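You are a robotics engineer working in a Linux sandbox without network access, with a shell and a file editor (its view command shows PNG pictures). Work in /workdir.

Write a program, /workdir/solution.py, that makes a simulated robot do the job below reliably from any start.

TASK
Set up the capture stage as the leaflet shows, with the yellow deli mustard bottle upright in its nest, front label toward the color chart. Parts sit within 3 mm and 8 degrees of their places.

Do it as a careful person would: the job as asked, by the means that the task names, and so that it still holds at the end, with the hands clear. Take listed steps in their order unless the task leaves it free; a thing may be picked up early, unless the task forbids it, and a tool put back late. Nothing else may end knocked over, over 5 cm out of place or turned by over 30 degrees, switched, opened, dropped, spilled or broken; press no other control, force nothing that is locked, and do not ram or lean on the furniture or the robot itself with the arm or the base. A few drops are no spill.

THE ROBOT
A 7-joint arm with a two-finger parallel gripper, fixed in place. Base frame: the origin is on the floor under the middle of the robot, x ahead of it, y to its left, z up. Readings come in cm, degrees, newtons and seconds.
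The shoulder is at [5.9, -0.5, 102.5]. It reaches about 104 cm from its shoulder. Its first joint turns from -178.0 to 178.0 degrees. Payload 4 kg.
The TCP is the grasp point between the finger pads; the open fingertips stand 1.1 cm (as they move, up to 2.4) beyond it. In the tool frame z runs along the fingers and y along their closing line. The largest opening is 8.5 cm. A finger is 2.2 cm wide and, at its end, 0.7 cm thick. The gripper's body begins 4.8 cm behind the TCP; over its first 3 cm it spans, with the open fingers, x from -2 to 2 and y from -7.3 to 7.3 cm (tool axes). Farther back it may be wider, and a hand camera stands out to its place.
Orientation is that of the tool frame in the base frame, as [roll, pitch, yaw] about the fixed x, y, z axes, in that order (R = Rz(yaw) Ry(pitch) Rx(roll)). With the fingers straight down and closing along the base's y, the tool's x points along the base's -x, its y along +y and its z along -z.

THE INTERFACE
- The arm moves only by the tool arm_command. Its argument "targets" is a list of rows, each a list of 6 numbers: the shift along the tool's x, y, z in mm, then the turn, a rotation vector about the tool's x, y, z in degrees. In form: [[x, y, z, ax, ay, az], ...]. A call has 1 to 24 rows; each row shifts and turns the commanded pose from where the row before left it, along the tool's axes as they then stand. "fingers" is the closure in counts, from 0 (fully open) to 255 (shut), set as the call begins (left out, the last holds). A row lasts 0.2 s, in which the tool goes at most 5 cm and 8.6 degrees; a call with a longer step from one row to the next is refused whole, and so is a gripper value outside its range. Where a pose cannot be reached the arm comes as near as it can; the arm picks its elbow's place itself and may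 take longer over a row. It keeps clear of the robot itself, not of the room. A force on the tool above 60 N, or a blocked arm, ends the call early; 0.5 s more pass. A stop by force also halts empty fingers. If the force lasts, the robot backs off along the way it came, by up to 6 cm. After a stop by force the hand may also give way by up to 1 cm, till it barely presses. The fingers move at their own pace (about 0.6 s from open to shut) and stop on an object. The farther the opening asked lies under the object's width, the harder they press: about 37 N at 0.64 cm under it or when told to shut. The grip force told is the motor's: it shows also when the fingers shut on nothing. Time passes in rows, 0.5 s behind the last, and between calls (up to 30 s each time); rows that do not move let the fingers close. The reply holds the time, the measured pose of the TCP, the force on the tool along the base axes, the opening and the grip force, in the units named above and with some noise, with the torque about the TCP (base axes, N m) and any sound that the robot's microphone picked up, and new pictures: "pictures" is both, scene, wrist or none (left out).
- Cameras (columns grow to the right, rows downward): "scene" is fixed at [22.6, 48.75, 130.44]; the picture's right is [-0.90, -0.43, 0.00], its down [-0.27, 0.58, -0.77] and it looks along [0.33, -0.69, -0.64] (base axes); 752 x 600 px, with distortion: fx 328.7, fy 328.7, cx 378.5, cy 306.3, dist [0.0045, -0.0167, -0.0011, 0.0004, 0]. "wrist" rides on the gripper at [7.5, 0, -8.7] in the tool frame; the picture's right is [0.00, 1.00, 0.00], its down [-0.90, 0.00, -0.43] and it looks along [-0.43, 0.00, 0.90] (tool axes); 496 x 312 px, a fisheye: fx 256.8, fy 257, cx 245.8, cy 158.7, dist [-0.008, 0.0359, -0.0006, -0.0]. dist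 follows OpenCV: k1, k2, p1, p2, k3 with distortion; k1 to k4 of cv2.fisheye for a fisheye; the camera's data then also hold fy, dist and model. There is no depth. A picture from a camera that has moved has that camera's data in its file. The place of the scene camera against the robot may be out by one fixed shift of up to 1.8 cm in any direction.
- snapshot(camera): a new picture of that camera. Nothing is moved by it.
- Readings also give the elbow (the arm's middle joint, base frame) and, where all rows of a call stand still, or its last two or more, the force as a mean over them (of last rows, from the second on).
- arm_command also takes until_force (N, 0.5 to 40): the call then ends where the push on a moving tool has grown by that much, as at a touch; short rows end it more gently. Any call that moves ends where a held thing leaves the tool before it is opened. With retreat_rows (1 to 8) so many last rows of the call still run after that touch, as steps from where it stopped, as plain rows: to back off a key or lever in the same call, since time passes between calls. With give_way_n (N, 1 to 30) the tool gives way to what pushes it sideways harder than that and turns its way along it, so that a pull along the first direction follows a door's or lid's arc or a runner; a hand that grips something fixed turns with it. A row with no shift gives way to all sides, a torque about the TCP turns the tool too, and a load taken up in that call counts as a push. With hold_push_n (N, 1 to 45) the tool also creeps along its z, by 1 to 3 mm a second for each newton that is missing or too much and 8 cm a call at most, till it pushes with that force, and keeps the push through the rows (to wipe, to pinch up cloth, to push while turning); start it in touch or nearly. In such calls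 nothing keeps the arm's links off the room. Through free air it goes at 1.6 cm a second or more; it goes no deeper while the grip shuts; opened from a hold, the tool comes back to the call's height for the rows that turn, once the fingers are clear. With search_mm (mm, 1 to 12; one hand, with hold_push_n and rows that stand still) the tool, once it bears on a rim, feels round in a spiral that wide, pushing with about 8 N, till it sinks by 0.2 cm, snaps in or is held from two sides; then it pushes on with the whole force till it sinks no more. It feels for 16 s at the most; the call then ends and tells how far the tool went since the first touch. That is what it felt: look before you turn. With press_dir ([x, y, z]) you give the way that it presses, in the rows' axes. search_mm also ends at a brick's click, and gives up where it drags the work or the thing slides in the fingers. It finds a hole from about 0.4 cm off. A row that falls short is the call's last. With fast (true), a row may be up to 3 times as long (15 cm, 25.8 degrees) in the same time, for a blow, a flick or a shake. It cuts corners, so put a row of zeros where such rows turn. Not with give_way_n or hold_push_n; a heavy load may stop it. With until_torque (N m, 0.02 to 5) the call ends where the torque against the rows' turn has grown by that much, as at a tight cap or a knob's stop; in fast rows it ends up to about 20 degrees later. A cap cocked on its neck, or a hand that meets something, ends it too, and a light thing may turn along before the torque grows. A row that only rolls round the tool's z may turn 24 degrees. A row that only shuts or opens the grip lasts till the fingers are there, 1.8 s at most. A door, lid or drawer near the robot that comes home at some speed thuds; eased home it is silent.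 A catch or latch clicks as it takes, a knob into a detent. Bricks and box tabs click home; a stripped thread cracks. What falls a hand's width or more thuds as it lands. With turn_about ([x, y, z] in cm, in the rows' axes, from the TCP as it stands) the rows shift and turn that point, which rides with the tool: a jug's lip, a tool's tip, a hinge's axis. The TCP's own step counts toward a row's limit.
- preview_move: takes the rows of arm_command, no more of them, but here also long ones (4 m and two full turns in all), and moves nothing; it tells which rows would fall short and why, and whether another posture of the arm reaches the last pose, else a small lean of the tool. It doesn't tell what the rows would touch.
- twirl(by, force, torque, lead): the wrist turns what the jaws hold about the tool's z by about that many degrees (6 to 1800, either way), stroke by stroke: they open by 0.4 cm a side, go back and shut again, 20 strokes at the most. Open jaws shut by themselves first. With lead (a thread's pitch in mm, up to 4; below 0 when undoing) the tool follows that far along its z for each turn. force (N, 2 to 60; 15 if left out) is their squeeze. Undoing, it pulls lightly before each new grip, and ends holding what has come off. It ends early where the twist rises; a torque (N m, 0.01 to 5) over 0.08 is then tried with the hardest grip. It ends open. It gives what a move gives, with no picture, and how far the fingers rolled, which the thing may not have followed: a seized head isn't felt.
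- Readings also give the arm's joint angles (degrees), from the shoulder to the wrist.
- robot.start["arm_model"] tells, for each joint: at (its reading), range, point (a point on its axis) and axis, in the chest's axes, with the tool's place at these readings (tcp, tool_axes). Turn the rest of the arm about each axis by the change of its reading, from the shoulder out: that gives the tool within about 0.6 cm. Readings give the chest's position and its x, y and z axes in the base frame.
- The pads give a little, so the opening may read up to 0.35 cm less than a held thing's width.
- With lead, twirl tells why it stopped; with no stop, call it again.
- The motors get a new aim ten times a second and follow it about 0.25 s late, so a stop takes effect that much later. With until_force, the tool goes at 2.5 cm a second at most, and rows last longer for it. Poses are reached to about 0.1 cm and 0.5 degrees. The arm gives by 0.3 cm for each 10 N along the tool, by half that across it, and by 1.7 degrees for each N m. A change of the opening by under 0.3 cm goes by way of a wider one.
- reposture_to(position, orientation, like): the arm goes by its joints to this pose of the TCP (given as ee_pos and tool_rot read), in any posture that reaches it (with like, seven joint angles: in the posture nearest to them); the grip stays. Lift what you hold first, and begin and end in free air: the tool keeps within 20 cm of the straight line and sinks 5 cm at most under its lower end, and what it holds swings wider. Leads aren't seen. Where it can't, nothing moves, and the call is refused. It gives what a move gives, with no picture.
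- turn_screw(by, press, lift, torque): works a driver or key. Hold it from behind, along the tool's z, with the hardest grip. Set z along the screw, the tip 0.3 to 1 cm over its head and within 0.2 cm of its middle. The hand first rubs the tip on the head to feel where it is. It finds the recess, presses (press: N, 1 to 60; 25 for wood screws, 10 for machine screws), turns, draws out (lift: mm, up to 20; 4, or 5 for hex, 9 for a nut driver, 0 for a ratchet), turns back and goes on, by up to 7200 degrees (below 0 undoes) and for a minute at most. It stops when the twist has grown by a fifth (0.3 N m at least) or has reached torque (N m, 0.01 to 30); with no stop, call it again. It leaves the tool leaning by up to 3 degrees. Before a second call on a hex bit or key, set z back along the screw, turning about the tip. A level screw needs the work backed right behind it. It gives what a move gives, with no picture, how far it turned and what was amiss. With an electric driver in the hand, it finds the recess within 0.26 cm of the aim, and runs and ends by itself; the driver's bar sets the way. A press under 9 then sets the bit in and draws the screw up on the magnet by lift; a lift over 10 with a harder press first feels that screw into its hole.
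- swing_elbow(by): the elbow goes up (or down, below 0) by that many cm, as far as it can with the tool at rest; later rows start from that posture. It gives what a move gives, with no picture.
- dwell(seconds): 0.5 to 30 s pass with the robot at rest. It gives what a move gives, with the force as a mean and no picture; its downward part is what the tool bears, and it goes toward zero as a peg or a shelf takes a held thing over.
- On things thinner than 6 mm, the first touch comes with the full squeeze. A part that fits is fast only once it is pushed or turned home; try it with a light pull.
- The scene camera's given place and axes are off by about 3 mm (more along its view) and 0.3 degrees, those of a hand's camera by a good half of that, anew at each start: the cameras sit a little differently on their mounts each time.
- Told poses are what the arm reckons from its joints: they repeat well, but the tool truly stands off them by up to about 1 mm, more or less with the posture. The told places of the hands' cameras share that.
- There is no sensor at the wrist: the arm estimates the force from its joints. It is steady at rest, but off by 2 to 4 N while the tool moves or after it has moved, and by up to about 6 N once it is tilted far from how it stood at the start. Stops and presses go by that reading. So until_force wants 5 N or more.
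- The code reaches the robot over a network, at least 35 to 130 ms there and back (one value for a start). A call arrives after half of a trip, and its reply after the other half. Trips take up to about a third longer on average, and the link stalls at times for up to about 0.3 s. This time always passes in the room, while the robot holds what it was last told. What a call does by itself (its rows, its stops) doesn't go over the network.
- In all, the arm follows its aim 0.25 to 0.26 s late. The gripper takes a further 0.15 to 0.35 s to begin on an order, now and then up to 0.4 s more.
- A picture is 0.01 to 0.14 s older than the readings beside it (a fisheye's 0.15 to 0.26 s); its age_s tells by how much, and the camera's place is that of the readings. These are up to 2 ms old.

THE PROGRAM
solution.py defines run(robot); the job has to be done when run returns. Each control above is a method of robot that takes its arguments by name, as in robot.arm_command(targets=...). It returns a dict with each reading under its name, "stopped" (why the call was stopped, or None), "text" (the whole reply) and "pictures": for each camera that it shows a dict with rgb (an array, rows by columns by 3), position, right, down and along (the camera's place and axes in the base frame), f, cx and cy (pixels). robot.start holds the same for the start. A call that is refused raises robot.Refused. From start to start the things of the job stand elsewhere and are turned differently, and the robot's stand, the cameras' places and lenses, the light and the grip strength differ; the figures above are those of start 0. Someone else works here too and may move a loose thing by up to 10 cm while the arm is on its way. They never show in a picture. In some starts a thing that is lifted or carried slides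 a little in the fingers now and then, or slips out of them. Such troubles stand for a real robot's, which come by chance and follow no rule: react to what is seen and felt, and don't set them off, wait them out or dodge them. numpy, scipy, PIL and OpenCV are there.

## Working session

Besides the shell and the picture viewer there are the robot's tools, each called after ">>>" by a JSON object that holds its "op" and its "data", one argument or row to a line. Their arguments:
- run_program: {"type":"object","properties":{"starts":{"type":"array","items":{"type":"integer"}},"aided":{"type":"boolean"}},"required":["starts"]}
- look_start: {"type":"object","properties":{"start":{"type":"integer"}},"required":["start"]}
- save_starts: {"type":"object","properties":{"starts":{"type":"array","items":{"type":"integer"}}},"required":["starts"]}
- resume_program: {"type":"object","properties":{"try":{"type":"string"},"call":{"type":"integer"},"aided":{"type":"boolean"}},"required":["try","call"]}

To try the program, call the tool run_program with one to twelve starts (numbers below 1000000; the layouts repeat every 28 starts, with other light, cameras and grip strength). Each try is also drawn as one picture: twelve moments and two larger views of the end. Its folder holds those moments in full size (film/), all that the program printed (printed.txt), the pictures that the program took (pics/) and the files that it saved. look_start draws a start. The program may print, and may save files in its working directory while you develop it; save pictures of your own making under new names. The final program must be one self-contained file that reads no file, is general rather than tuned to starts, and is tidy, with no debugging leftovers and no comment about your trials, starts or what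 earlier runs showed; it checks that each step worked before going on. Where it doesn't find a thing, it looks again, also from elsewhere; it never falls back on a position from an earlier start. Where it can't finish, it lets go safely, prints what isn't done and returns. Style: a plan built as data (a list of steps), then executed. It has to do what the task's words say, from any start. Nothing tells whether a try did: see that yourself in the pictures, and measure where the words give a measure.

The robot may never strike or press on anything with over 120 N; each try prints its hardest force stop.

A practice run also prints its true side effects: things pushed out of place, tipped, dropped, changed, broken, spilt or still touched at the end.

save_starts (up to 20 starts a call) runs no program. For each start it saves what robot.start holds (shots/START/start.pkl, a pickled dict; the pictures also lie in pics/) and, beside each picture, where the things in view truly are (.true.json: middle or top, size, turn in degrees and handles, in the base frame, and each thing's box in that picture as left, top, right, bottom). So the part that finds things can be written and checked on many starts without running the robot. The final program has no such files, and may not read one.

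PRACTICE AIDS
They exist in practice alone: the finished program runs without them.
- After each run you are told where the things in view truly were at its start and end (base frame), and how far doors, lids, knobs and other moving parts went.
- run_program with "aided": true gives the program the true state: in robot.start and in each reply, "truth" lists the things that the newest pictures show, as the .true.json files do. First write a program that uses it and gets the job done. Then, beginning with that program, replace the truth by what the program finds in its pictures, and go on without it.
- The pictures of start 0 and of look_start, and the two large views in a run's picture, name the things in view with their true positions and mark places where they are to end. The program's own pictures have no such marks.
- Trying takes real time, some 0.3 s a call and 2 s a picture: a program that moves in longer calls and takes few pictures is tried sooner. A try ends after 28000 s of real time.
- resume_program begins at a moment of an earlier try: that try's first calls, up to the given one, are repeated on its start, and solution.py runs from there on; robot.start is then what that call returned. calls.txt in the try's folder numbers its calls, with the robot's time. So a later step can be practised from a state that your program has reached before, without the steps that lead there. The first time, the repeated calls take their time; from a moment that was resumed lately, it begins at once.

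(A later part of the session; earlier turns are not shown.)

View /workdir/tmp/m0.png

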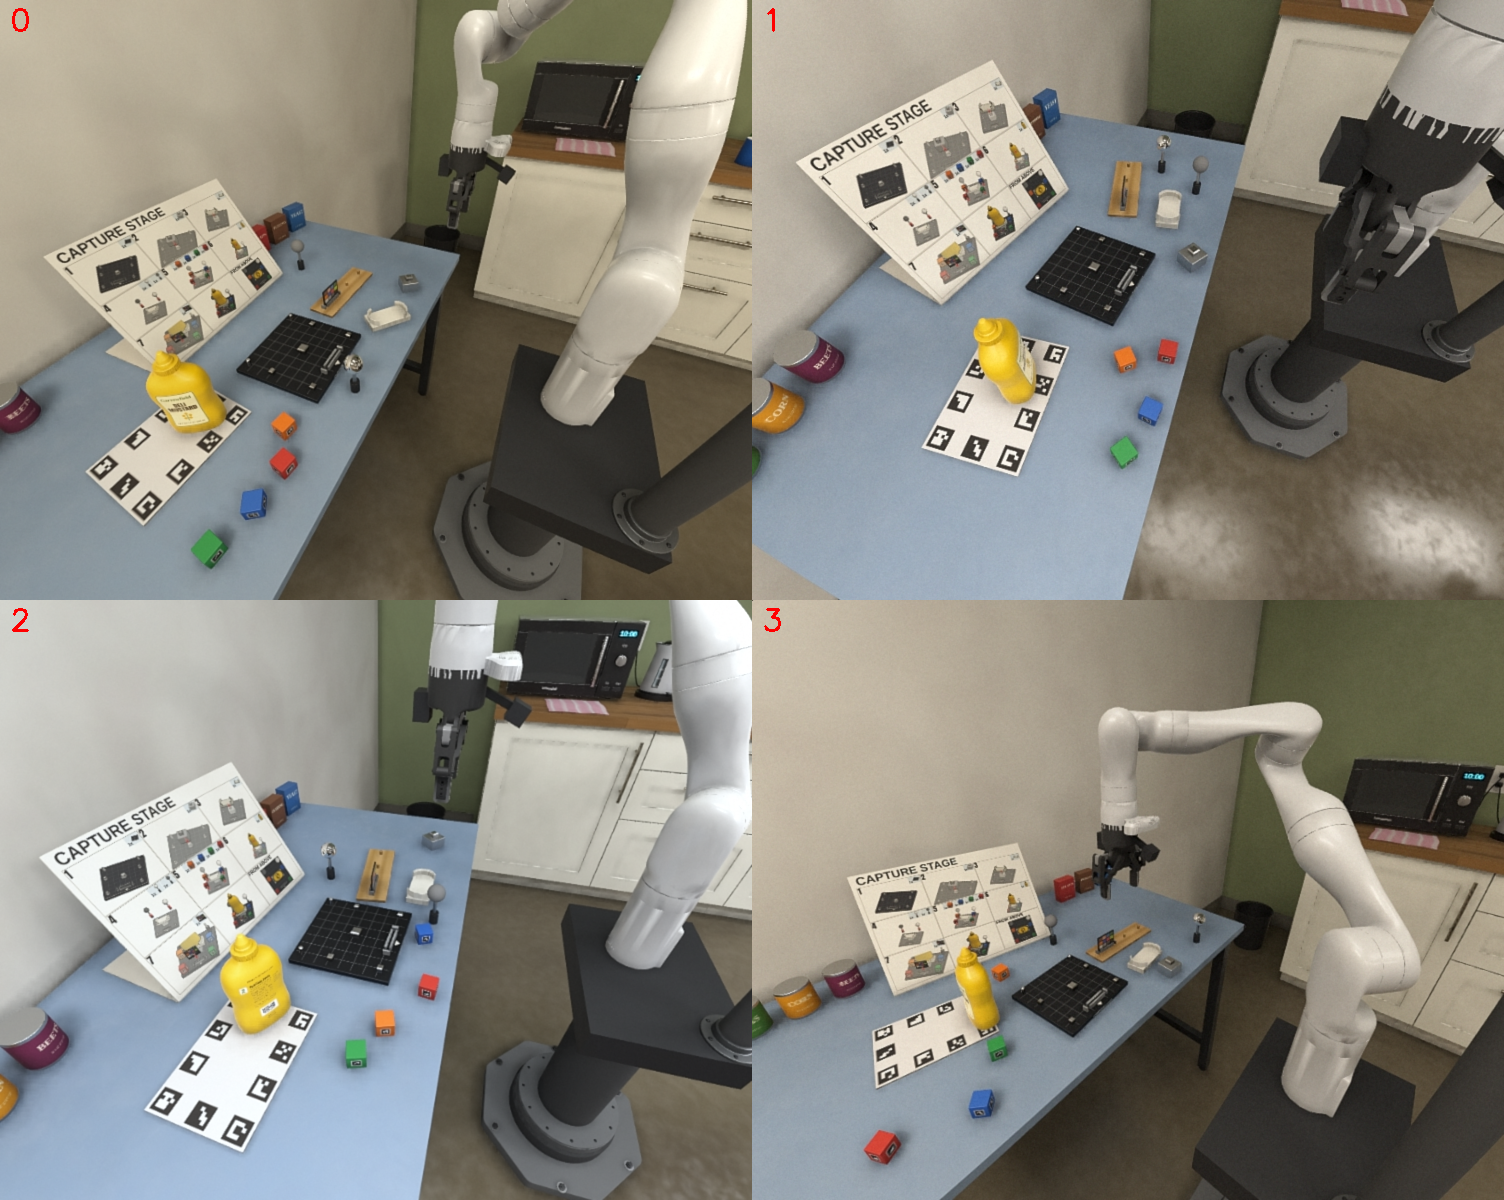

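View /workdir/tmp/m1.png

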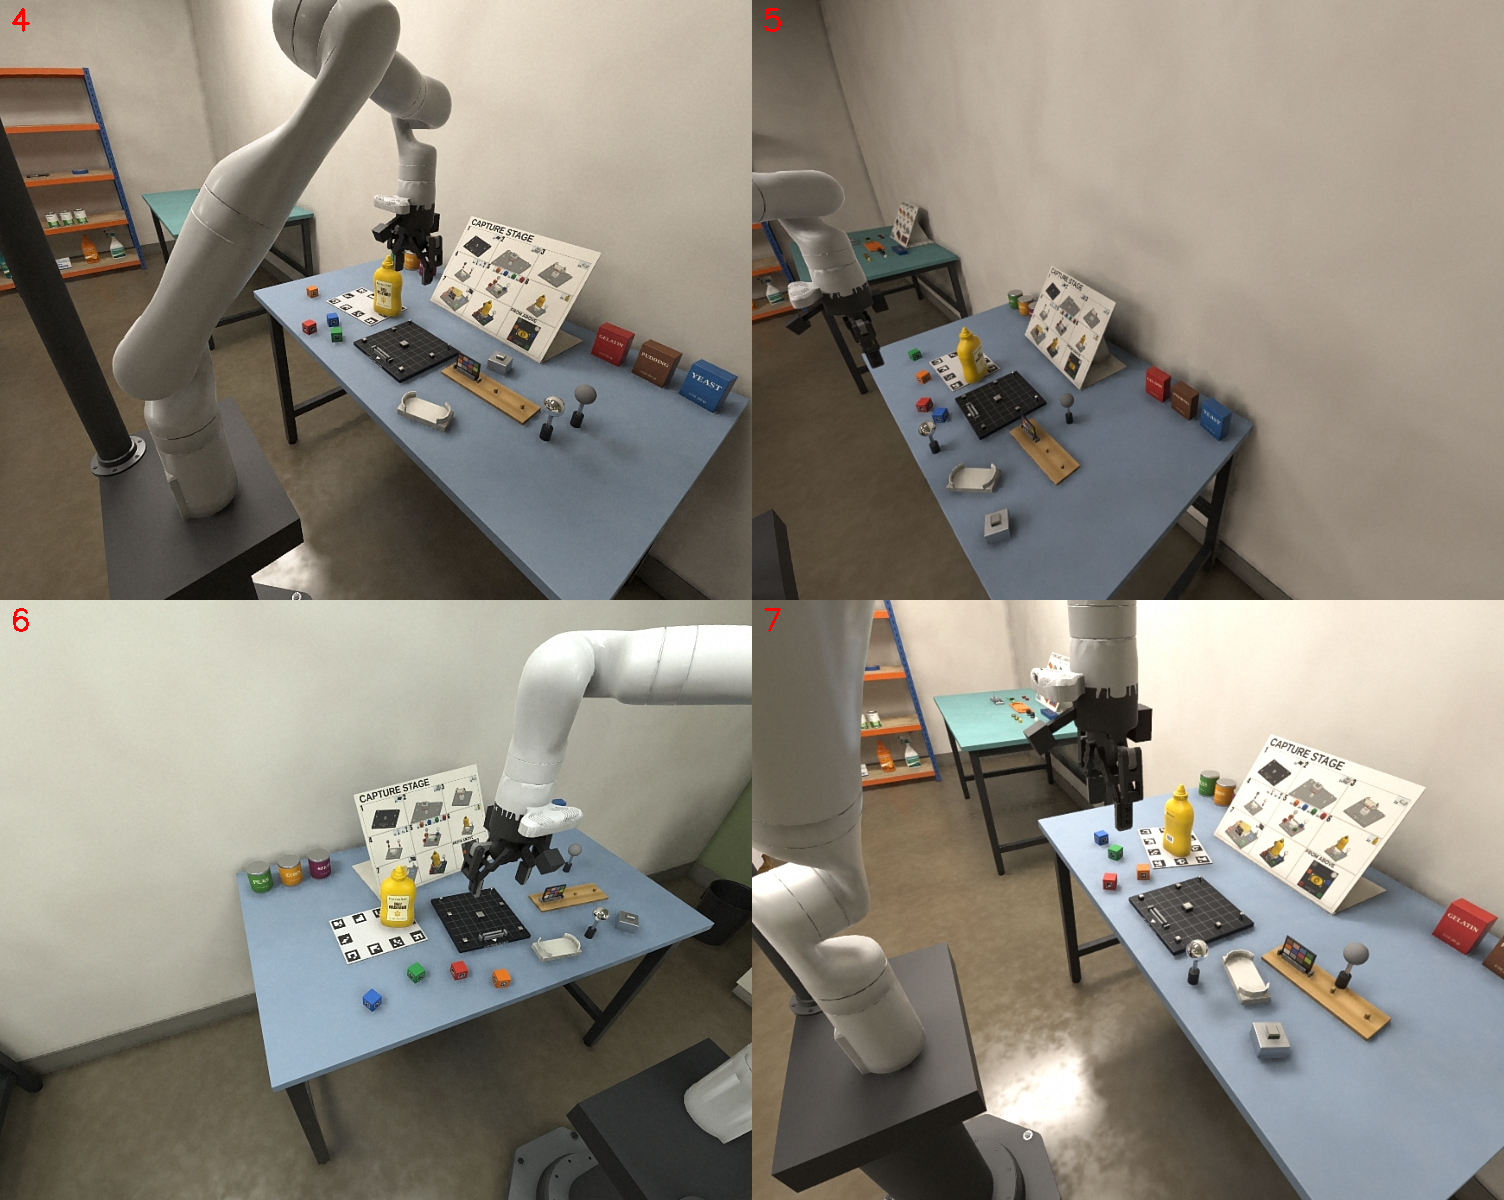

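View /workdir/tmp/m2.png

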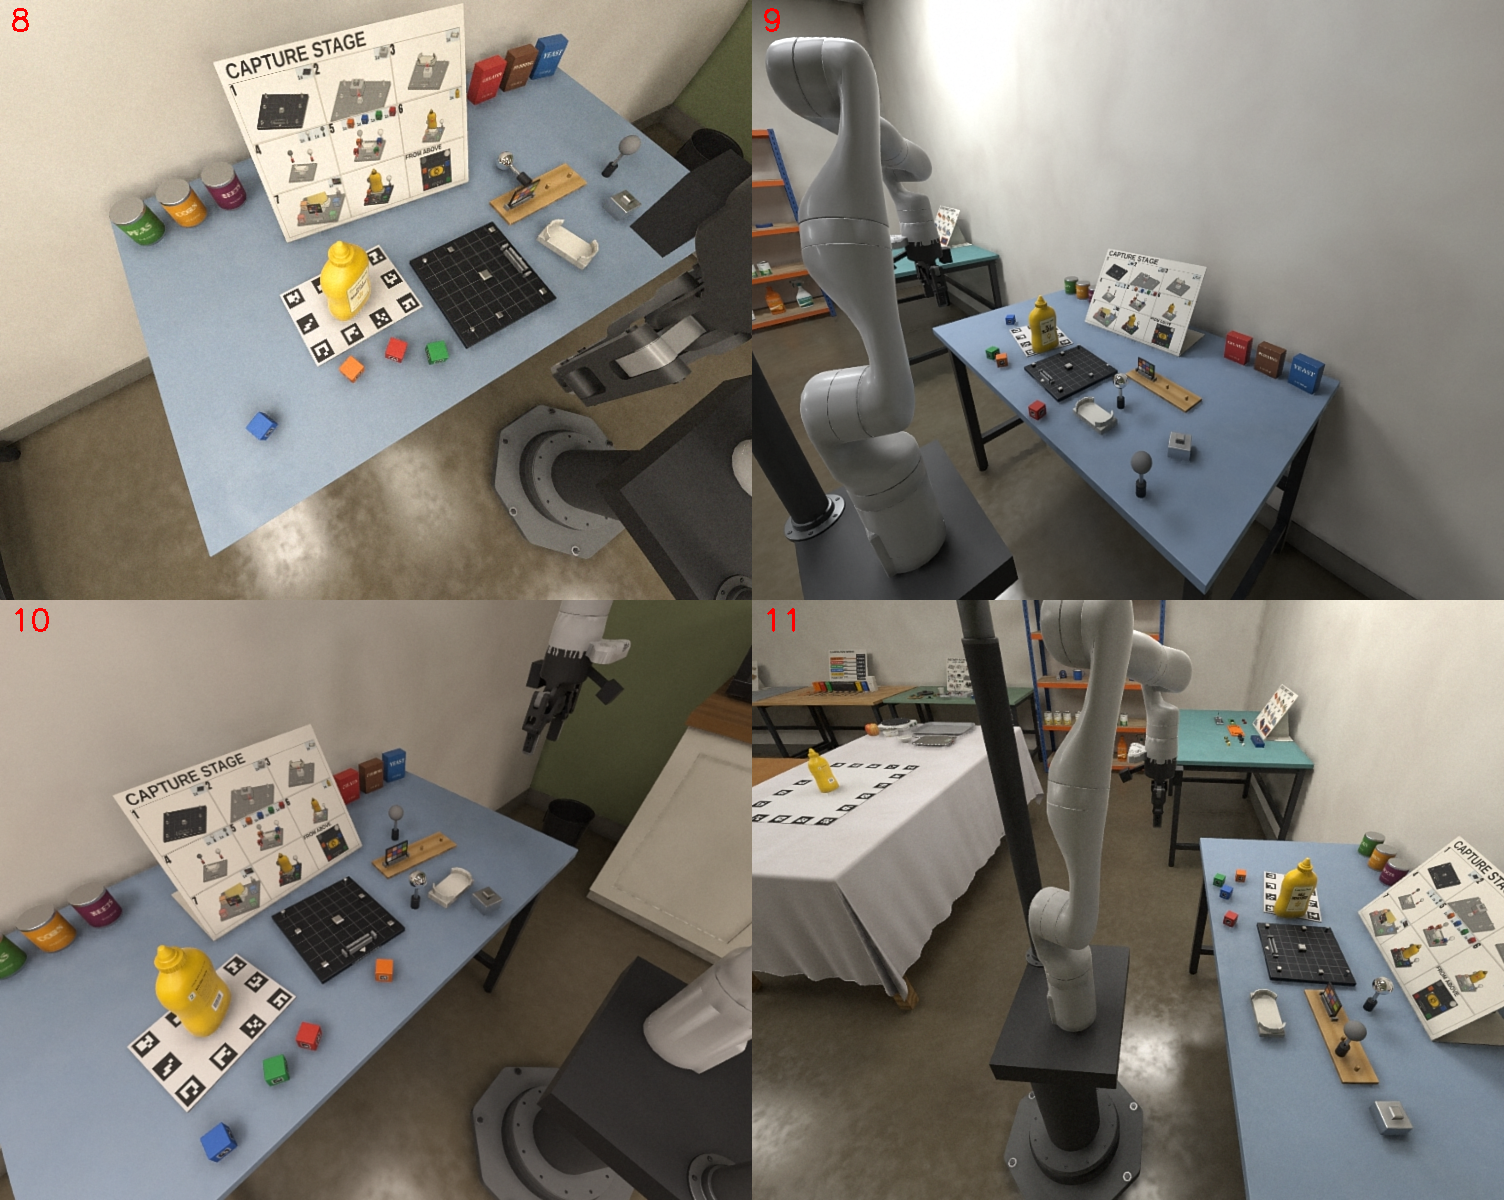

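```bash
cd /workdir; python3 - <<'E'
import json
for s in (4,18):
    for x in json.load(open(f'shots/{s}/pics/000_scene.true.json'))['things']: print(x)
import glob
names=set()
for f in glob.glob('shots/*/pics/*.true.json'):
    for x in json.load(open(f))['things']:
        names.add((x['name'],tuple(x['size']),tuple(x['foot_top_z']),x['tilt']))
for n in sorted(names): print(n)
E
```

```text
{'name': 'capture stage', 'centre': [59.0, 13.0, 75.6], 'size': [20.0, 20.0, 3.2], 'yaw': -90.0, 'tilt': 0, 'foot_top_z': [74.0, 77.2], 'box': [353, 319, 459, 383]}
{'name': 'riser block', 'centre': [72.9, -6.4, 76.0], 'size': [4.6, 4.6, 4.1], 'yaw': 15.0, 'tilt': 0, 'foot_top_z': [74.0, 78.1], 'box': [487, 351, 513, 375]}
{'name': 'bottle nest', 'centre': [47.1, -7.7, 75.5], 'size': [10.6, 5.6, 3.0], 'yaw': -65.0, 'tilt': 0, 'foot_top_z': [74.0, 77.0], 'box': [397, 391, 454, 432]}
{'name': 'deli mustard bottle', 'centre': [67.7, 32.4, 83.7], 'size': [9.1, 5.5, 18.6], 'yaw': -66.0, 'tilt': 0, 'foot_top_z': [74.4, 93.0], 'box': [373, 255, 403, 317]}
{'name': 'red marker cube', 'centre': [42.8, 36.4, 75.5], 'size': [3.0, 3.0, 3.0], 'yaw': 100.0, 'tilt': 0, 'foot_top_z': [74.0, 77.0], 'box': [302, 319, 317, 336]}
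{'name': 'green marker cube', 'centre': [47.1, 28.4, 75.5], 'size': [3.0, 3.0, 3.0], 'yaw': 153.0, 'tilt': 0, 'foot_top_z': [74.0, 77.0], 'box': [331, 327, 343, 343]}
{'name': 'blue marker cube', 'centre': [50.3, 36.3, 75.5], 'size': [3.0, 3.0, 3.0], 'yaw': -107.0, 'tilt': 0, 'foot_top_z': [74.0, 77.0], 'box': [327, 312, 339, 327]}
{'name': 'orange marker cube', 'centre': [54.3, 57.2, 75.5], 'size': [3.0, 3.0, 3.0], 'yaw': 92.0, 'tilt': 0, 'foot_top_z': [74.0, 77.0], 'box': [306, 286, 319, 299]}
{'name': 'matt reference ball', 'centre': [70.0, -27.5, 78.9], 'size': [3.8, 3.8, 9.8], 'yaw': -99.0, 'tilt': 0, 'foot_top_z': [74.0, 83.8], 'box': [570, 384, 597, 428]}
{'name': 'mirror reference ball', 'centre': [62.0, -25.8, 78.9], 'size': [3.8, 3.8, 9.8], 'yaw': -124.0, 'tilt': 0, 'foot_top_z': [74.0, 83.8], 'box': [539, 396, 565, 442]}
{'name': 'color chart', 'centre': [63.4, -4.3, 77.4], 'size': [6.4, 0.4, 5.0], 'yaw': -86.0, 'tilt': 0, 'foot_top_z': [74.9, 79.9], 'box': [456, 351, 481, 381]}
{'name': 'plywood parts rest', 'centre': [63.8, -10.3, 75.0], 'size': [22.0, 7.0, 2.1], 'yaw': -86.0, 'tilt': 0, 'foot_top_z': [74.0, 76.1], 'box': [441, 362, 541, 425]}
{'name': 'capture stage leaflet', 'centre': [92.8, 9.1, 87.3], 'size': [42.0, 19.3, 26.5], 'yaw': -93.0, 'tilt': 0, 'foot_top_z': [74.0, 100.5], 'box': [430, 216, 601, 364]}
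{'name': 'small marker board', 'centre': [65.0, 40.4, 74.2], 'size': [22.0, 16.0, 0.4], 'yaw': -83.0, 'tilt': 0, 'foot_top_z': [74.0, 74.4], 'box': [326, 287, 408, 326]}
{'name': 'capture stage', 'centre': [54.0, 13.0, 75.6], 'size': [20.0, 20.0, 3.2], 'yaw': -90.0, 'tilt': 0, 'foot_top_z': [74.0, 77.2], 'box': [335, 262, 424, 316]}
{'name': 'riser block', 'centre': [41.9, -21.0, 76.0], 'size': [4.6, 4.6, 4.1], 'yaw': -155.0, 'tilt': 0, 'foot_top_z': [74.0, 78.1], 'box': [370, 365, 402, 398]}
{'name': 'bottle nest', 'centre': [46.7, -10.0, 75.5], 'size': [10.6, 5.6, 3.0], 'yaw': -100.0, 'tilt': 0, 'foot_top_z': [74.0, 77.0], 'box': [371, 322, 403, 363]}
{'name': 'deli mustard bottle', 'centre': [55.9, 35.3, 83.7], 'size': [9.1, 5.5, 18.6], 'yaw': -24.0, 'tilt': 0, 'foot_top_z': [74.4, 93.0], 'box': [343, 200, 372, 258]}
{'name': 'red marker cube', 'centre': [40.5, 3.8, 75.5], 'size': [3.0, 3.0, 3.0], 'yaw': -3.0, 'tilt': 0, 'foot_top_z': [74.0, 77.0], 'box': [336, 305, 351, 322]}
{'name': 'green marker cube', 'centre': [48.9, 56.7, 75.5], 'size': [3.0, 3.0, 3.0], 'yaw': -144.0, 'tilt': 0, 'foot_top_z': [74.0, 77.0], 'box': [316, 224, 328, 236]}
{'name': 'blue marker cube', 'centre': [39.7, 46.8, 75.5], 'size': [3.0, 3.0, 3.0], 'yaw': -106.0, 'tilt': 0, 'foot_top_z': [74.0, 77.0], 'box': [299, 240, 309, 251]}
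{'name': 'orange marker cube', 'centre': [69.0, 23.1, 75.5], 'size': [3.0, 3.0, 3.0], 'yaw': 39.0, 'tilt': 0, 'foot_top_z': [74.0, 77.0], 'box': [403, 253, 415, 267]}
{'name': 'matt reference ball', 'centre': [38.5, -10.3, 78.9], 'size': [3.8, 3.8, 9.8], 'yaw': -148.0, 'tilt': 0, 'foot_top_z': [74.0, 83.8], 'box': [343, 322, 361, 359]}
{'name': 'mirror reference ball', 'centre': [68.7, -15.1, 78.9], 'size': [3.8, 3.8, 9.8], 'yaw': -98.0, 'tilt': 0, 'foot_top_z': [74.0, 83.8], 'box': [473, 302, 491, 339]}
{'name': 'color chart', 'centre': [57.8, -6.1, 77.4], 'size': [6.4, 0.4, 5.0], 'yaw': -91.0, 'tilt': 0, 'foot_top_z': [74.9, 79.9], 'box': [414, 299, 429, 327]}
{'name': 'plywood parts rest', 'centre': [57.7, -12.1, 75.0], 'size': [22.0, 7.0, 2.1], 'yaw': -91.0, 'tilt': 0, 'foot_top_z': [74.0, 76.1], 'box': [400, 311, 469, 375]}
{'name': 'capture stage leaflet', 'centre': [84.2, 12.0, 87.3], 'size': [42.0, 19.3, 26.5], 'yaw': -86.0, 'tilt': 0, 'foot_top_z': [74.0, 100.5], 'box': [408, 166, 560, 315]}
('blue marker cube', (3.0, 3.0, 3.0), (74.0, 77.0), 0)
('bottle nest', (10.6, 5.6, 3.0), (74.0, 77.0), 0)
('capture stage', (20.0, 20.0, 3.2), (74.0, 77.2), 0)
('capture stage leaflet', (42.0, 19.3, 26.5), (74.0, 100.5), 0)
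('color chart', (6.4, 0.4, 5.0), (74.9, 79.9), 0)
('deli mustard bottle', (9.1, 5.5, 18.6), (74.4, 93.0), 0)
('green marker cube', (3.0, 3.0, 3.0), (74.0, 77.0), 0)
('matt reference ball', (3.8, 3.8, 9.8), (74.0, 83.8), 0)
('matt reference ball', (3.8, 3.8, 9.8), (74.9, 84.7), 0)
('mirror reference ball', (3.8, 3.8, 9.8), (72.5, 78.6), 83)
('mirror reference ball', (3.8, 3.8, 9.8), (73.8, 78.0), 90)
('mirror reference ball', (3.8, 3.8, 9.8), (74.0, 83.8), 0)
('mirror reference ball', (3.8, 3.8, 9.8), (74.9, 84.7), 0)
('orange marker cube', (3.0, 3.0, 3.0), (74.0, 77.0), 0)
('plywood parts rest', (22.0, 7.0, 2.1), (74.0, 76.1), 0)
('red marker cube', (3.0, 3.0, 3.0), (74.0, 77.0), 0)
('riser block', (4.6, 4.6, 4.1), (74.0, 78.1), 0)
('small marker board', (22.0, 16.0, 0.4), (74.0, 74.4), 0)
```

```bash
cd /workdir; python3 - <<'E'
import json,glob
for s in range(28):
    T={}
    for c in ('scene','wrist'):
        for x in json.load(open(f'shots/{s}/pics/000_{c}.true.json'))['things']: T[x['name']]=x
    for n,x in T.items():
        if 'ball' in n and (x['tilt'] or x['foot_top_z'][0]!=74): print(s,x)
E
```

```text
7 {'name': 'matt reference ball', 'centre': [77.9, -23.0, 79.8], 'size': [3.8, 3.8, 9.8], 'yaw': -33.0, 'tilt': 0, 'foot_top_z': [74.9, 84.7], 'box': [142, 242, 164, 281]}
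8 {'name': 'mirror reference ball', 'centre': [73.7, -4.2, 75.9], 'size': [3.8, 3.8, 9.8], 'yaw': 91.0, 'tilt': 90, 'foot_top_z': [73.8, 78.0]}
11 {'name': 'matt reference ball', 'centre': [60.9, -5.6, 79.8], 'size': [3.8, 3.8, 9.8], 'yaw': -86.0, 'tilt': 0, 'foot_top_z': [74.9, 84.7]}
12 {'name': 'matt reference ball', 'centre': [57.1, -3.3, 79.8], 'size': [3.8, 3.8, 9.8], 'yaw': 59.0, 'tilt': 0, 'foot_top_z': [74.9, 84.7], 'box': [51, 204, 96, 256]}
19 {'name': 'mirror reference ball', 'centre': [64.3, -16.4, 79.8], 'size': [3.8, 3.8, 9.8], 'yaw': 54.0, 'tilt': 0, 'foot_top_z': [74.9, 84.7], 'box': [313, 198, 333, 245]}
25 {'name': 'mirror reference ball', 'centre': [54.7, -9.1, 75.5], 'size': [3.8, 3.8, 9.8], 'yaw': 87.0, 'tilt': 83, 'foot_top_z': [72.5, 78.6], 'box': [179, 132, 201, 184]}
```

View /workdir/tmp/m3.png

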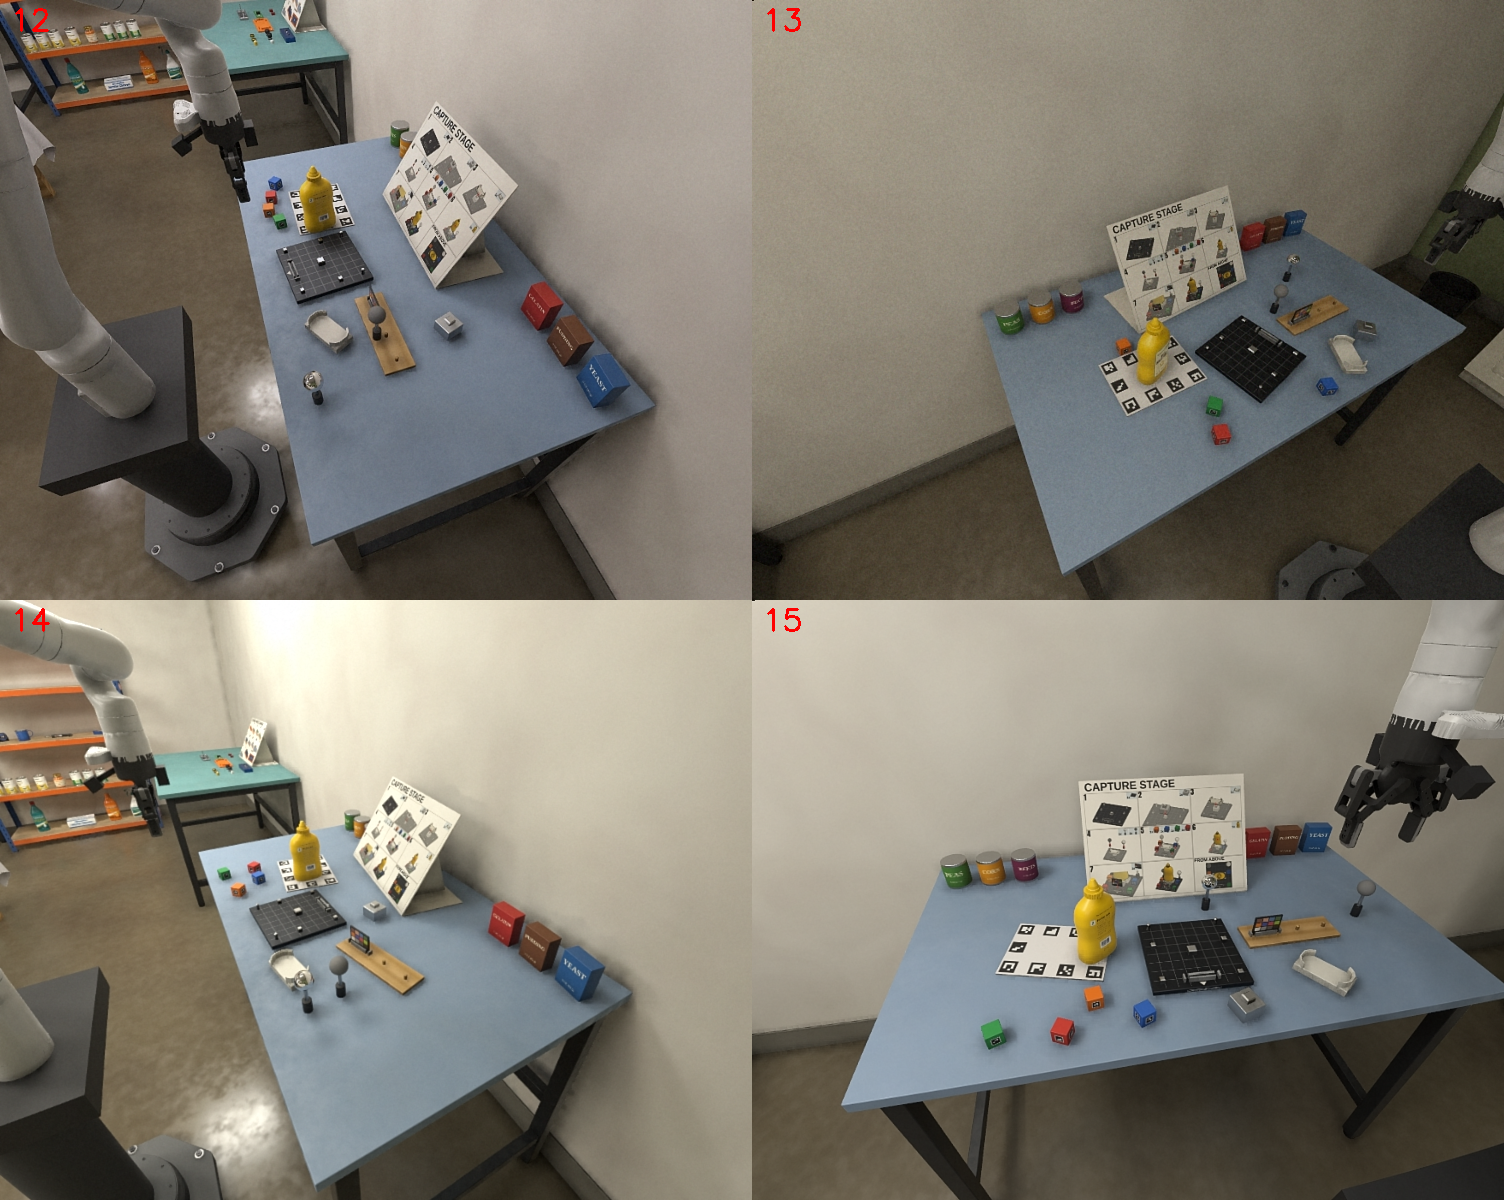

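```bash
cd /workdir; cat > lib0.py <<'E'
import numpy as np, cv2, pickle
from scipy.spatial.transform import Rotation as Rot

CAM_P=np.array([7.5,0,-8.7])
a=np.radians(25.5)
CAM_R=np.array([[0,1,0],[-np.cos(a),0,-np.sin(a)],[-np.sin(a),0,np.cos(a)]]).T
def down(yaw):
    # yaw: heading in which the wrist camera looks
    return Rot.from_euler('z',yaw,degrees=True).as_matrix()@np.diag([-1.,1,-1])
class Arm:
    def __init__(s,robot):
        s.r=robot; s.last=robot.start; s.n=0; s.log=[]
    @property
    def p(s): return np.array(s.last['ee_pos'],float)
    @property
    def R(s): return Rot.from_euler('xyz',s.last['tool_rot'],degrees=True).as_matrix()
    def rows(s,p0,R0,p1,R1,step=4.0,turn=8.0):
        rv=Rot.from_matrix(R0.T@R1).as_rotvec()
        n=max(1,int(np.ceil(max(np.linalg.norm(p1-p0)/step,np.degrees(np.linalg.norm(rv))/turn))))
        out=[];R=R0
        for i in range(n):
            out.append([*(R.T@(p1-p0)/n*10),*np.degrees(rv/n)])
            R=R@Rot.from_rotvec(rv/n).as_matrix()
        return [[float(v) for v in r] for r in out]
    def go(s,p,R=None,step=4.0,**kw):
        R=s.R if R is None else R
        rows=s.rows(s.p,s.R,np.array(p,float),R,step)
        while rows:
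            s.last=s.r.arm_command(targets=rows[:24],**kw); rows=rows[24:]
            if s.last['stopped']: print('stopped',s.last['stopped']); break
        err=s.p-p
        print('go',np.round(p,2),'err',np.round(err,2),'rot',np.round(np.degrees(Rot.from_matrix(R.T@s.R).as_rotvec()),2),s.last['wrist_force'],s.last['joint angles'],'t',s.last['t'])
        return s.last
    def snap(s,name,cam='wrist'):
        r=s.r.snapshot(camera=cam)
        pic=r['pictures'][cam]
        pickle.dump(dict(pic=pic,ee=s.last['ee_pos'],rot=s.last['tool_rot'],truth=r.get('truth')),open(name+'.pkl','wb'))
        return pic
    def look(s,target,dirn,dist,name,right=None):
        z=np.array(dirn,float); z/=np.linalg.norm(z)
        x=np.cross(z,[0,0,1.]) if right is None else np.array(right,float)
        x=-x if right is None else x
        x=x-z*(x@z); x/=np.linalg.norm(x); y=np.cross(z,x)
        Rc=np.array([x,y,z]).T
        R=Rc@CAM_R.T
        p=np.array(target)-z*dist-R@CAM_P
        s.go(p,R); return s.snap(name)
E
cat > ex1.py <<'E'
def run(robot):
    A=Arm(robot)
    T={t['name']:t for t in robot.start['truth']}
    print(robot.start['truth'])
    L=np.array([92.8,9.1,87.3]); yaw=np.radians(-93)
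    r=np.array([np.cos(yaw),np.sin(yaw),0]) # leaflet right as seen from robot
    f=np.array([-r[1],r[0],0])
    A.go([55,9,105],down(0))
    up=f*0.5+np.array([0,0,.866]); n=f*.866-np.array([0,0,.5])
    c=L-f*2
    A.look(c,n+[0,0,-.3],33,'all',right=-r)
    k=0
    for v in (7,-1,-9):
        for u in (-13.5,0,13.5):
            A.look(c+r*u+up*v,n+[0,0,-.4],19,f'p{k}',right=-r); k+=1
    A.go([55,9,105],down(0))
E
cat lib0.py ex1.py > solution.py
```

```text
(no output)
```

>>> {"op": "run_program", "data": {
  "starts": [4],
  "aided": true
}}

```text
start 4: the program ran to its end; ended at 18 s after 22 calls; force stops 0; side effects: none; picture: runs/004_start4/film.png
truly, at the start (base frame, cm): capture stage middle [59.0, 13.0, 75.6], turned -90.0 degrees; riser block middle [72.9, -6.4, 76.0], turned 15.0 degrees; bottle nest middle [47.1, -7.7, 75.5], turned -65.0 degrees; deli mustard bottle middle [67.7, 32.4, 83.7], turned -66.0 degrees; red marker cube middle [42.8, 36.4, 75.5], turned 100.0 degrees; green marker cube middle [47.1, 28.4, 75.5], turned 153.0 degrees; blue marker cube middle [50.3, 36.3, 75.5], turned -107.0 degrees; orange marker cube middle [54.3, 57.2, 75.5], turned 92.0 degrees; matt reference ball middle [70.0, -27.5, 78.9], turned -99.0 degrees; mirror reference ball middle [62.0, -25.8, 78.9], turned -124.0 degrees; color chart middle [63.4, -4.3, 77.4], turned -86.0 degrees; plywood parts rest middle [63.8, -10.3, 75.0], turned -86.0 degrees; capture stage leaflet middle [92.8, 9.1, 87.3], turned -93.0 degrees; small marker board middle [65.0, 40.4, 74.2], turned -83.0 degrees
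truly, at the end (base frame, cm): capture stage middle [59.0, 13.0, 75.6], turned -90.0 degrees; riser block middle [72.9, -6.4, 76.0], turned 15.0 degrees; bottle nest middle [47.1, -7.7, 75.5], turned -65.0 degrees; deli mustard bottle middle [67.7, 32.4, 83.7], turned -66.0 degrees; red marker cube middle [42.8, 36.4, 75.5], turned 100.0 degrees; green marker cube middle [47.1, 28.4, 75.5], turned 153.0 degrees; blue marker cube middle [50.3, 36.3, 75.5], turned -107.0 degrees; orange marker cube middle [54.3, 57.2, 75.5], turned 92.0 degrees; matt reference ball middle [70.0, -27.5, 78.9], turned -99.0 degrees; mirror reference ball middle [62.0, -25.8, 78.9], turned -124.0 degrees; color chart middle [63.4, -4.3, 77.4], turned -86.0 degrees; plywood parts rest middle [63.8, -10.3, 75.0], turned -86.0 degrees; capture stage leaflet middle [92.8, 9.1, 87.3], turned -93.0 degrees
reference ball', 'centre': [70.0, -27.5, 78.9], 'size': [3.8, 3.8, 9.8], 'yaw': -99.0, 'tilt': 0, 'foot_top_z': [74.0, 83.8]}, {'name': 'mirror reference ball', 'centre': [62.0, -25.8, 78.9], 'size': [3.8, 3.8, 9.8], 'yaw': -124.0, 'tilt': 0, 'foot_top_z': [74.0, 83.8]}, {'name': 'color chart', 'centre': [63.4, -4.3, 77.4], 'size': [6.4, 0.4, 5.0], 'yaw': -86.0, 'tilt': 0, 'foot_top_z': [74.9, 79.9]}, {'name': 'plywood parts rest', 'centre': [63.8, -10.3, 75.0], 'size': [22.0, 7.0, 2.1], 'yaw': -86.0, 'tilt': 0, 'foot_top_z': [74.0, 76.1]}, {'name': 'capture stage leaflet', 'centre': [92.8, 9.1, 87.3], 'size': [42.0, 19.3, 26.5], 'yaw': -93.0, 'tilt': 0, 'foot_top_z': [74.0, 100.5]}, {'name': 'small marker board', 'centre': [65.0, 40.4, 74.2], 'size': [22.0, 16.0, 0.4], 'yaw': -83.0, 'tilt': 0, 'foot_top_z': [74.0, 74.4]}]
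go [ 55   9 105] err [-0.01  0.02  0.07] rot [ 0.  -0.1 -0. ] [-0.9, -1.4, -1.0] [-17.8, 35.5, -54.2, 70.1, 28.2, 87.5, 148.0] t 0.9
go [ 76.77   9.94 104.39] err [-0.02  0.01 -0.08] rot [ 0.06  0.37 -0.09] [-1.0, -0.9, -0.4] [-4.8, 49.3, -45.0, 45.1, 42.9, 75.8, 150.8] t 2.8
go [ 91.7   22.68 101.16] err [-9.2  -7.69  1.8 ] rot [ 0.07 -2.4  -0.09] [-0.7, -1.9, -0.5] [13.2, 66.7, -40.2, 1.1, 45.8, 92.5, 164.5] t 4.5
go [ 90.99   9.19 101.16] err [-8.17  5.47  1.76] rot [-0.37 -2.7   0.08] [-1.3, -0.6, -0.1] [12.4, 66.4, -40.4, 2.1, 45.5, 91.6, 164.3] t 5.3
go [ 90.28  -4.29 101.16] err [-6.88 16.89  1.45] rot [-0.4  -2.7  -0.01] [-0.8, -0.4, 0.7] [10.8, 66.9, -40.5, 1.5, 45.0, 91.4, 166.2] t 6.3
go [87.7  22.89 94.24] err [-4.05 -9.51  7.54] rot [-0.4  -2.7  -0.01] [-1.6, -0.7, 0.7] [11.5, 67.7, -40.2, 1.1, 45.0, 90.9, 165.7] t 7.2
go [87.    9.4  94.24] err [-2.09  2.16  4.08] rot [-0.2 -2.  -0. ] [-1.8, 0.1, 0.2] [9.6, 70.3, -40.1, 1.8, 44.3, 88.4, 166.9] t 8.3
go [86.29 -4.08 94.24] err [-0.19  1.68  0.5 ] rot [-0.03 -0.6  -0.09] [-0.9, 0.2, -1.3] [-4.0, 72.0, -57.8, 7.6, 57.8, 84.9, 174.7] t 10.7
go [83.71 23.09 87.31] err [ 0.02 -0.02  0.04] rot [ 0.1  0.2 -0. ] [-1.8, -0.7, 0.9] [18.6, 79.0, -54.5, 2.6, 61.5, 82.9, 156.5] t 12.8
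go [83.    9.61 87.31] err [-0.04  0.07  0.02] rot [-0.2 -0.2 -0. ] [-0.8, -0.4, 0.3] [-5.0, 70.1, -58.2, 37.9, 62.4, 71.7, 148.9] t 14.6
go [82.3  -3.87 87.31] err [0.04 0.04 0.  ] rot [ 0.04  0.1  -0.19] [-0.8, -0.2, -0.1] [-18.6, 69.2, -60.3, 43.0, 61.4, 69.8, 157.9] t 16.0
go [ 55   9 105] err [-0.02  0.06  0.08] rot [ 0.1 -0.4  0.6] [0.7, 0.5, -1.1] [-23.1, 42.7, -72.7, 70.3, 40.8, 93.0, 138.3] t 18.4
```

```bash
cd /workdir; ls runs/004_start4 runs/004_start4/*/; cat runs/004_start4/calls.txt | head -30; python3 - <<'E'
import pickle,cv2,numpy as np
ims=[pickle.load(open(f'runs/004_start4/{n}.pkl','rb'))['pic']['rgb'][:,:,::-1] for n in ['all']+[f'p{k}' for k in range(3,9)]+['p0','p2']]
cv2.imwrite('tmp/a.png',np.vstack([np.hstack(ims[i*3:i*3+3]) for i in range(3)]))
E
```

```text
runs/004_start4:
all.pkl
calls.txt
film
film.png
p0.pkl
p1.pkl
p2.pkl
p3.pkl
p4.pkl
p5.pkl
p6.pkl
p7.pkl
p8.pkl
pics
printed.txt
solution.py

runs/004_start4/film/:
00_0s.png
01_0s.png
02_5s.png
03_5s.png
04_5s.png
05_11s.png
06_11s.png
07_16s.png
08_16s.png
09_16s.png
10_18s.png
11_18s.png

runs/004_start4/pics/:
000_scene.json
000_scene.png
000_wrist.json
000_wrist.png
003_wrist.json
003_wrist.png
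005_wrist.json
005_wrist.png
008_wrist.json
008_wrist.png
010_wrist.json
010_wrist.png
012_wrist.json
012_wrist.png
014_wrist.json
014_wrist.png
017_wrist.json
017_wrist.png
019_wrist.json
019_wrist.png
021_wrist.json
021_wrist.png
024_wrist.json
024_wrist.png
1 0.9 s arm_command
2 2.8 s arm_command
3 2.9 s snapshot
4 4.5 s arm_command
5 4.5 s snapshot
6 5.3 s arm_command
7 5.3 s snapshot
8 6.3 s arm_command
9 6.3 s snapshot
10 7.2 s arm_command
11 7.3 s snapshot
12 8.3 s arm_command
13 8.4 s snapshot
14 10.7 s arm_command
15 10.7 s snapshot
16 12.8 s arm_command
17 12.8 s snapshot
18 14.6 s arm_command
19 14.6 s snapshot
20 16.0 s arm_command
21 16.0 s snapshot
22 18.4 s arm_command
```

View /workdir/tmp/a.png

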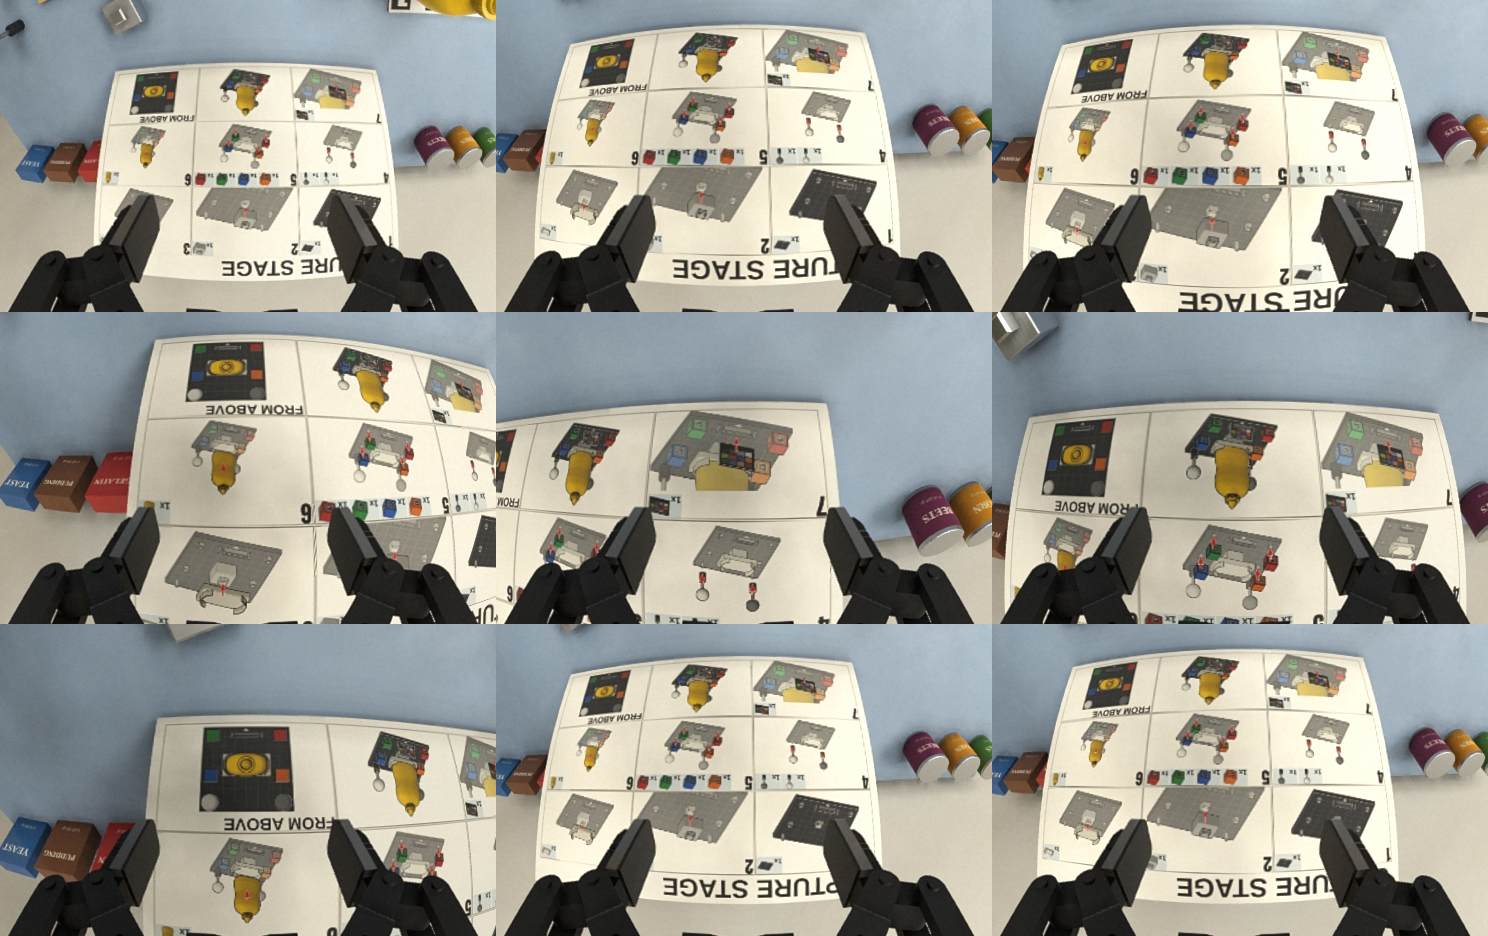

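```bash
cd /workdir; cat > ex1.py <<'E'
def run(robot):
    A=Arm(robot)
    r=robot.snapshot(camera='scene')
    A.go([55,12,108],down(0))
    r=robot.snapshot(camera='wrist')
    T={t['name']:t for t in robot.start['truth']+r['truth']}
    print(T.keys())
    Lt=T['capture stage leaflet']
    L=np.array(Lt['centre']); yaw=np.radians(Lt['yaw'])
    r=np.array([np.cos(yaw),np.sin(yaw),0]) # leaflet right as seen from robot
    f=np.array([-r[1],r[0],0])
    up=f*0.45+np.array([0,0,.89]); n=f*.89-np.array([0,0,.45])
    c=L-f*9.65+f*6.7
    A.look(c-up*3,n,34,'all',right=-r)
    k=0
    for v in (7.5,-1,-10):
        for u in (-13.5,0,13.5):
            A.look(c+r*u+up*(v+2.5),n,16.5,f'p{k}',right=-r); k+=1
    A.go([55,9,105],down(0))
E
cat lib0.py ex1.py > solution.py
```

```text
(no output)
```

>>> {"op": "run_program", "data": {
  "starts": [18],
  "aided": true
}}

```text
start 18: the program ran to its end; ended at 22 s after 24 calls; force stops 0; side effects: none; picture: runs/005_start18/film.png
truly, at the start (base frame, cm): capture stage middle [54.0, 13.0, 75.6], turned -90.0 degrees; riser block middle [41.9, -21.0, 76.0], turned -155.0 degrees; bottle nest middle [46.7, -10.0, 75.5], turned -100.0 degrees; deli mustard bottle middle [55.9, 35.3, 83.7], turned -24.0 degrees; red marker cube middle [40.5, 3.8, 75.5], turned -3.0 degrees; green marker cube middle [48.9, 56.7, 75.5], turned -144.0 degrees; blue marker cube middle [39.7, 46.8, 75.5], turned -106.0 degrees; orange marker cube middle [69.0, 23.1, 75.5], turned 39.0 degrees; matt reference ball middle [38.5, -10.3, 78.9], turned -148.0 degrees; mirror reference ball middle [68.7, -15.1, 78.9], turned -98.0 degrees; color chart middle [57.8, -6.1, 77.4], turned -91.0 degrees; plywood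 parts rest middle [57.7, -12.1, 75.0], turned -91.0 degrees; capture stage leaflet middle [84.2, 12.0, 87.3], turned -86.0 degrees
truly, at the end (base frame, cm): capture stage middle [54.0, 13.0, 75.6], turned -90.0 degrees; riser block middle [41.9, -21.0, 76.0], turned -155.0 degrees; bottle nest middle [46.7, -10.0, 75.5], turned -100.0 degrees; deli mustard bottle middle [55.9, 35.3, 83.7], turned -24.0 degrees; red marker cube middle [40.5, 3.8, 75.5], turned -3.0 degrees; green marker cube middle [48.9, 56.7, 75.5], turned -144.0 degrees; blue marker cube middle [39.7, 46.8, 75.5], turned -106.0 degrees; orange marker cube middle [69.0, 23.1, 75.5], turned 39.0 degrees; matt reference ball middle [38.5, -10.3, 78.9], turned -148.0 degrees; mirror reference ball middle [68.7, -15.1, 78.9], turned -98.0 degrees; color chart middle [57.8, -6.1, 77.4], turned -91.0 degrees; capture stage leaflet middle [84.2, 12.0, 87.3], turned -86.0 degrees; plywood parts rest middle [57.7, -12.1, 75.0], turned -91.0 degrees; small marker board middle [54.6, 38.2, 74.2], turned -78.0 degrees
go [ 55  12 108] err [ 0.05  0.07 -0.1 ] rot [-0.   0.3  0. ] [0.8, -0.1, -1.6] [-13.1, 36.5, -56.0, 63.4, 29.5, 93.8, 145.0] t 1.5
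dict_keys(['capture stage', 'riser block', 'bottle nest', 'deli mustard bottle', 'red marker cube', 'green marker cube', 'blue marker cube', 'orange marker cube', 'matt reference ball', 'mirror reference ball', 'color chart', 'plywood parts rest', 'capture stage leaflet', 'small marker board'])
go [60.87 10.37 97.67] err [-0.03  0.    0.09] rot [ 0.02 -0.02  0.16] [-1.2, 2.4, -0.7] [-26.7, 29.2, -57.2, 110.7, 74.4, 34.2, 106.5] t 3.4
go [ 81.34  25.33 101.34] err [-0.06  0.07  0.07] rot [ 0.1  -0.02  0.  ] [-1.1, 0.7, 0.1] [4.5, 55.2, -53.2, 52.7, 68.3, 59.9, 131.8] t 5.6
go [ 82.28  11.87 101.34] err [0.04 0.06 0.05] rot [-0.16 -0.42 -0.08] [-0.6, 1.3, 0.8] [-12.8, 52.8, -57.5, 62.2, 66.1, 53.2, 139.4] t 7.1
go [ 83.23  -1.6  101.34] err [-0.01 -0.05  0.09] rot [-0.28  0.08 -0.24] [-1.1, 1.9, 0.1] [-27.2, 54.9, -62.8, 61.3, 61.9, 52.0, 154.7] t 8.7
go [77.53 25.07 93.78] err [ 0.17 -0.05 -0.06] rot [0.38 0.08 0.24] [0.3, 1.6, 0.2] [2.1, 54.5, -49.1, 69.9, 75.4, 50.5, 116.0] t 11.0
go [78.47 11.6  93.78] err [-0.03  0.06 -0.1 ] rot [-0.24  0.08 -0.32] [-0.7, 2.5, 1.2] [-15.2, 51.9, -52.2, 78.5, 73.8, 42.3, 124.9] t 12.6
go [79.41 -1.87 93.78] err [-0.09  0.06  0.04] rot [-0.06 -0.02 -0.08] [-1.1, 2.5, 1.5] [-31.0, 53.9, -57.1, 78.4, 69.5, 39.4, 140.9] t 14.1
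go [73.49 24.78 85.77] err [ 0.29 -0.06 -0.06] rot [ 0.46 -0.02  0.08] [-0.5, 1.8, 0.2] [3.0, 55.5, -42.9, 83.4, 87.4, 42.7, 97.1] t 16.5
go [74.43 11.32 85.77] err [-0.05  0.08  0.  ] rot [-0.19  0.08  0.4 ] [-1.1, 2.0, 1.3] [-13.2, 51.8, -42.7, 92.0, 89.6, 32.0, 102.4] t 18.1
go [75.37 -2.15 85.77] err [-0.03  0.03  0.02] rot [-0.36  0.08 -0.08] [-1.0, 3.5, 0.9] [-29.8, 52.9, -45.0, 91.6, 82.9, 24.9, 122.2] t 19.7
go [ 55   9 105] err [ 0.02  0.08 -0.1 ] rot [ 0.3 -0.2  0.2] [1.3, -0.1, 0.0] [-21.0, 39.5, -64.7, 70.2, 35.5, 90.4, 142.5] t 22.1
```

```bash
cd /workdir; python3 - <<'E'
import pickle,cv2,numpy as np
ims=[pickle.load(open(f'runs/005_start18/p{k}.pkl','rb'))['pic']['rgb'][::-1,::-1,::-1] for k in range(9)]
ims=[cv2.resize(i[75:312,98:398],None,fx=2.2,fy=2.2,interpolation=cv2.INTER_CUBIC) for i in ims]
cv2.imwrite('tmp/a.png',np.vstack([np.hstack(ims[i*3:i*3+3]) for i in range(3)]))
E
```

```text
(no output)
```

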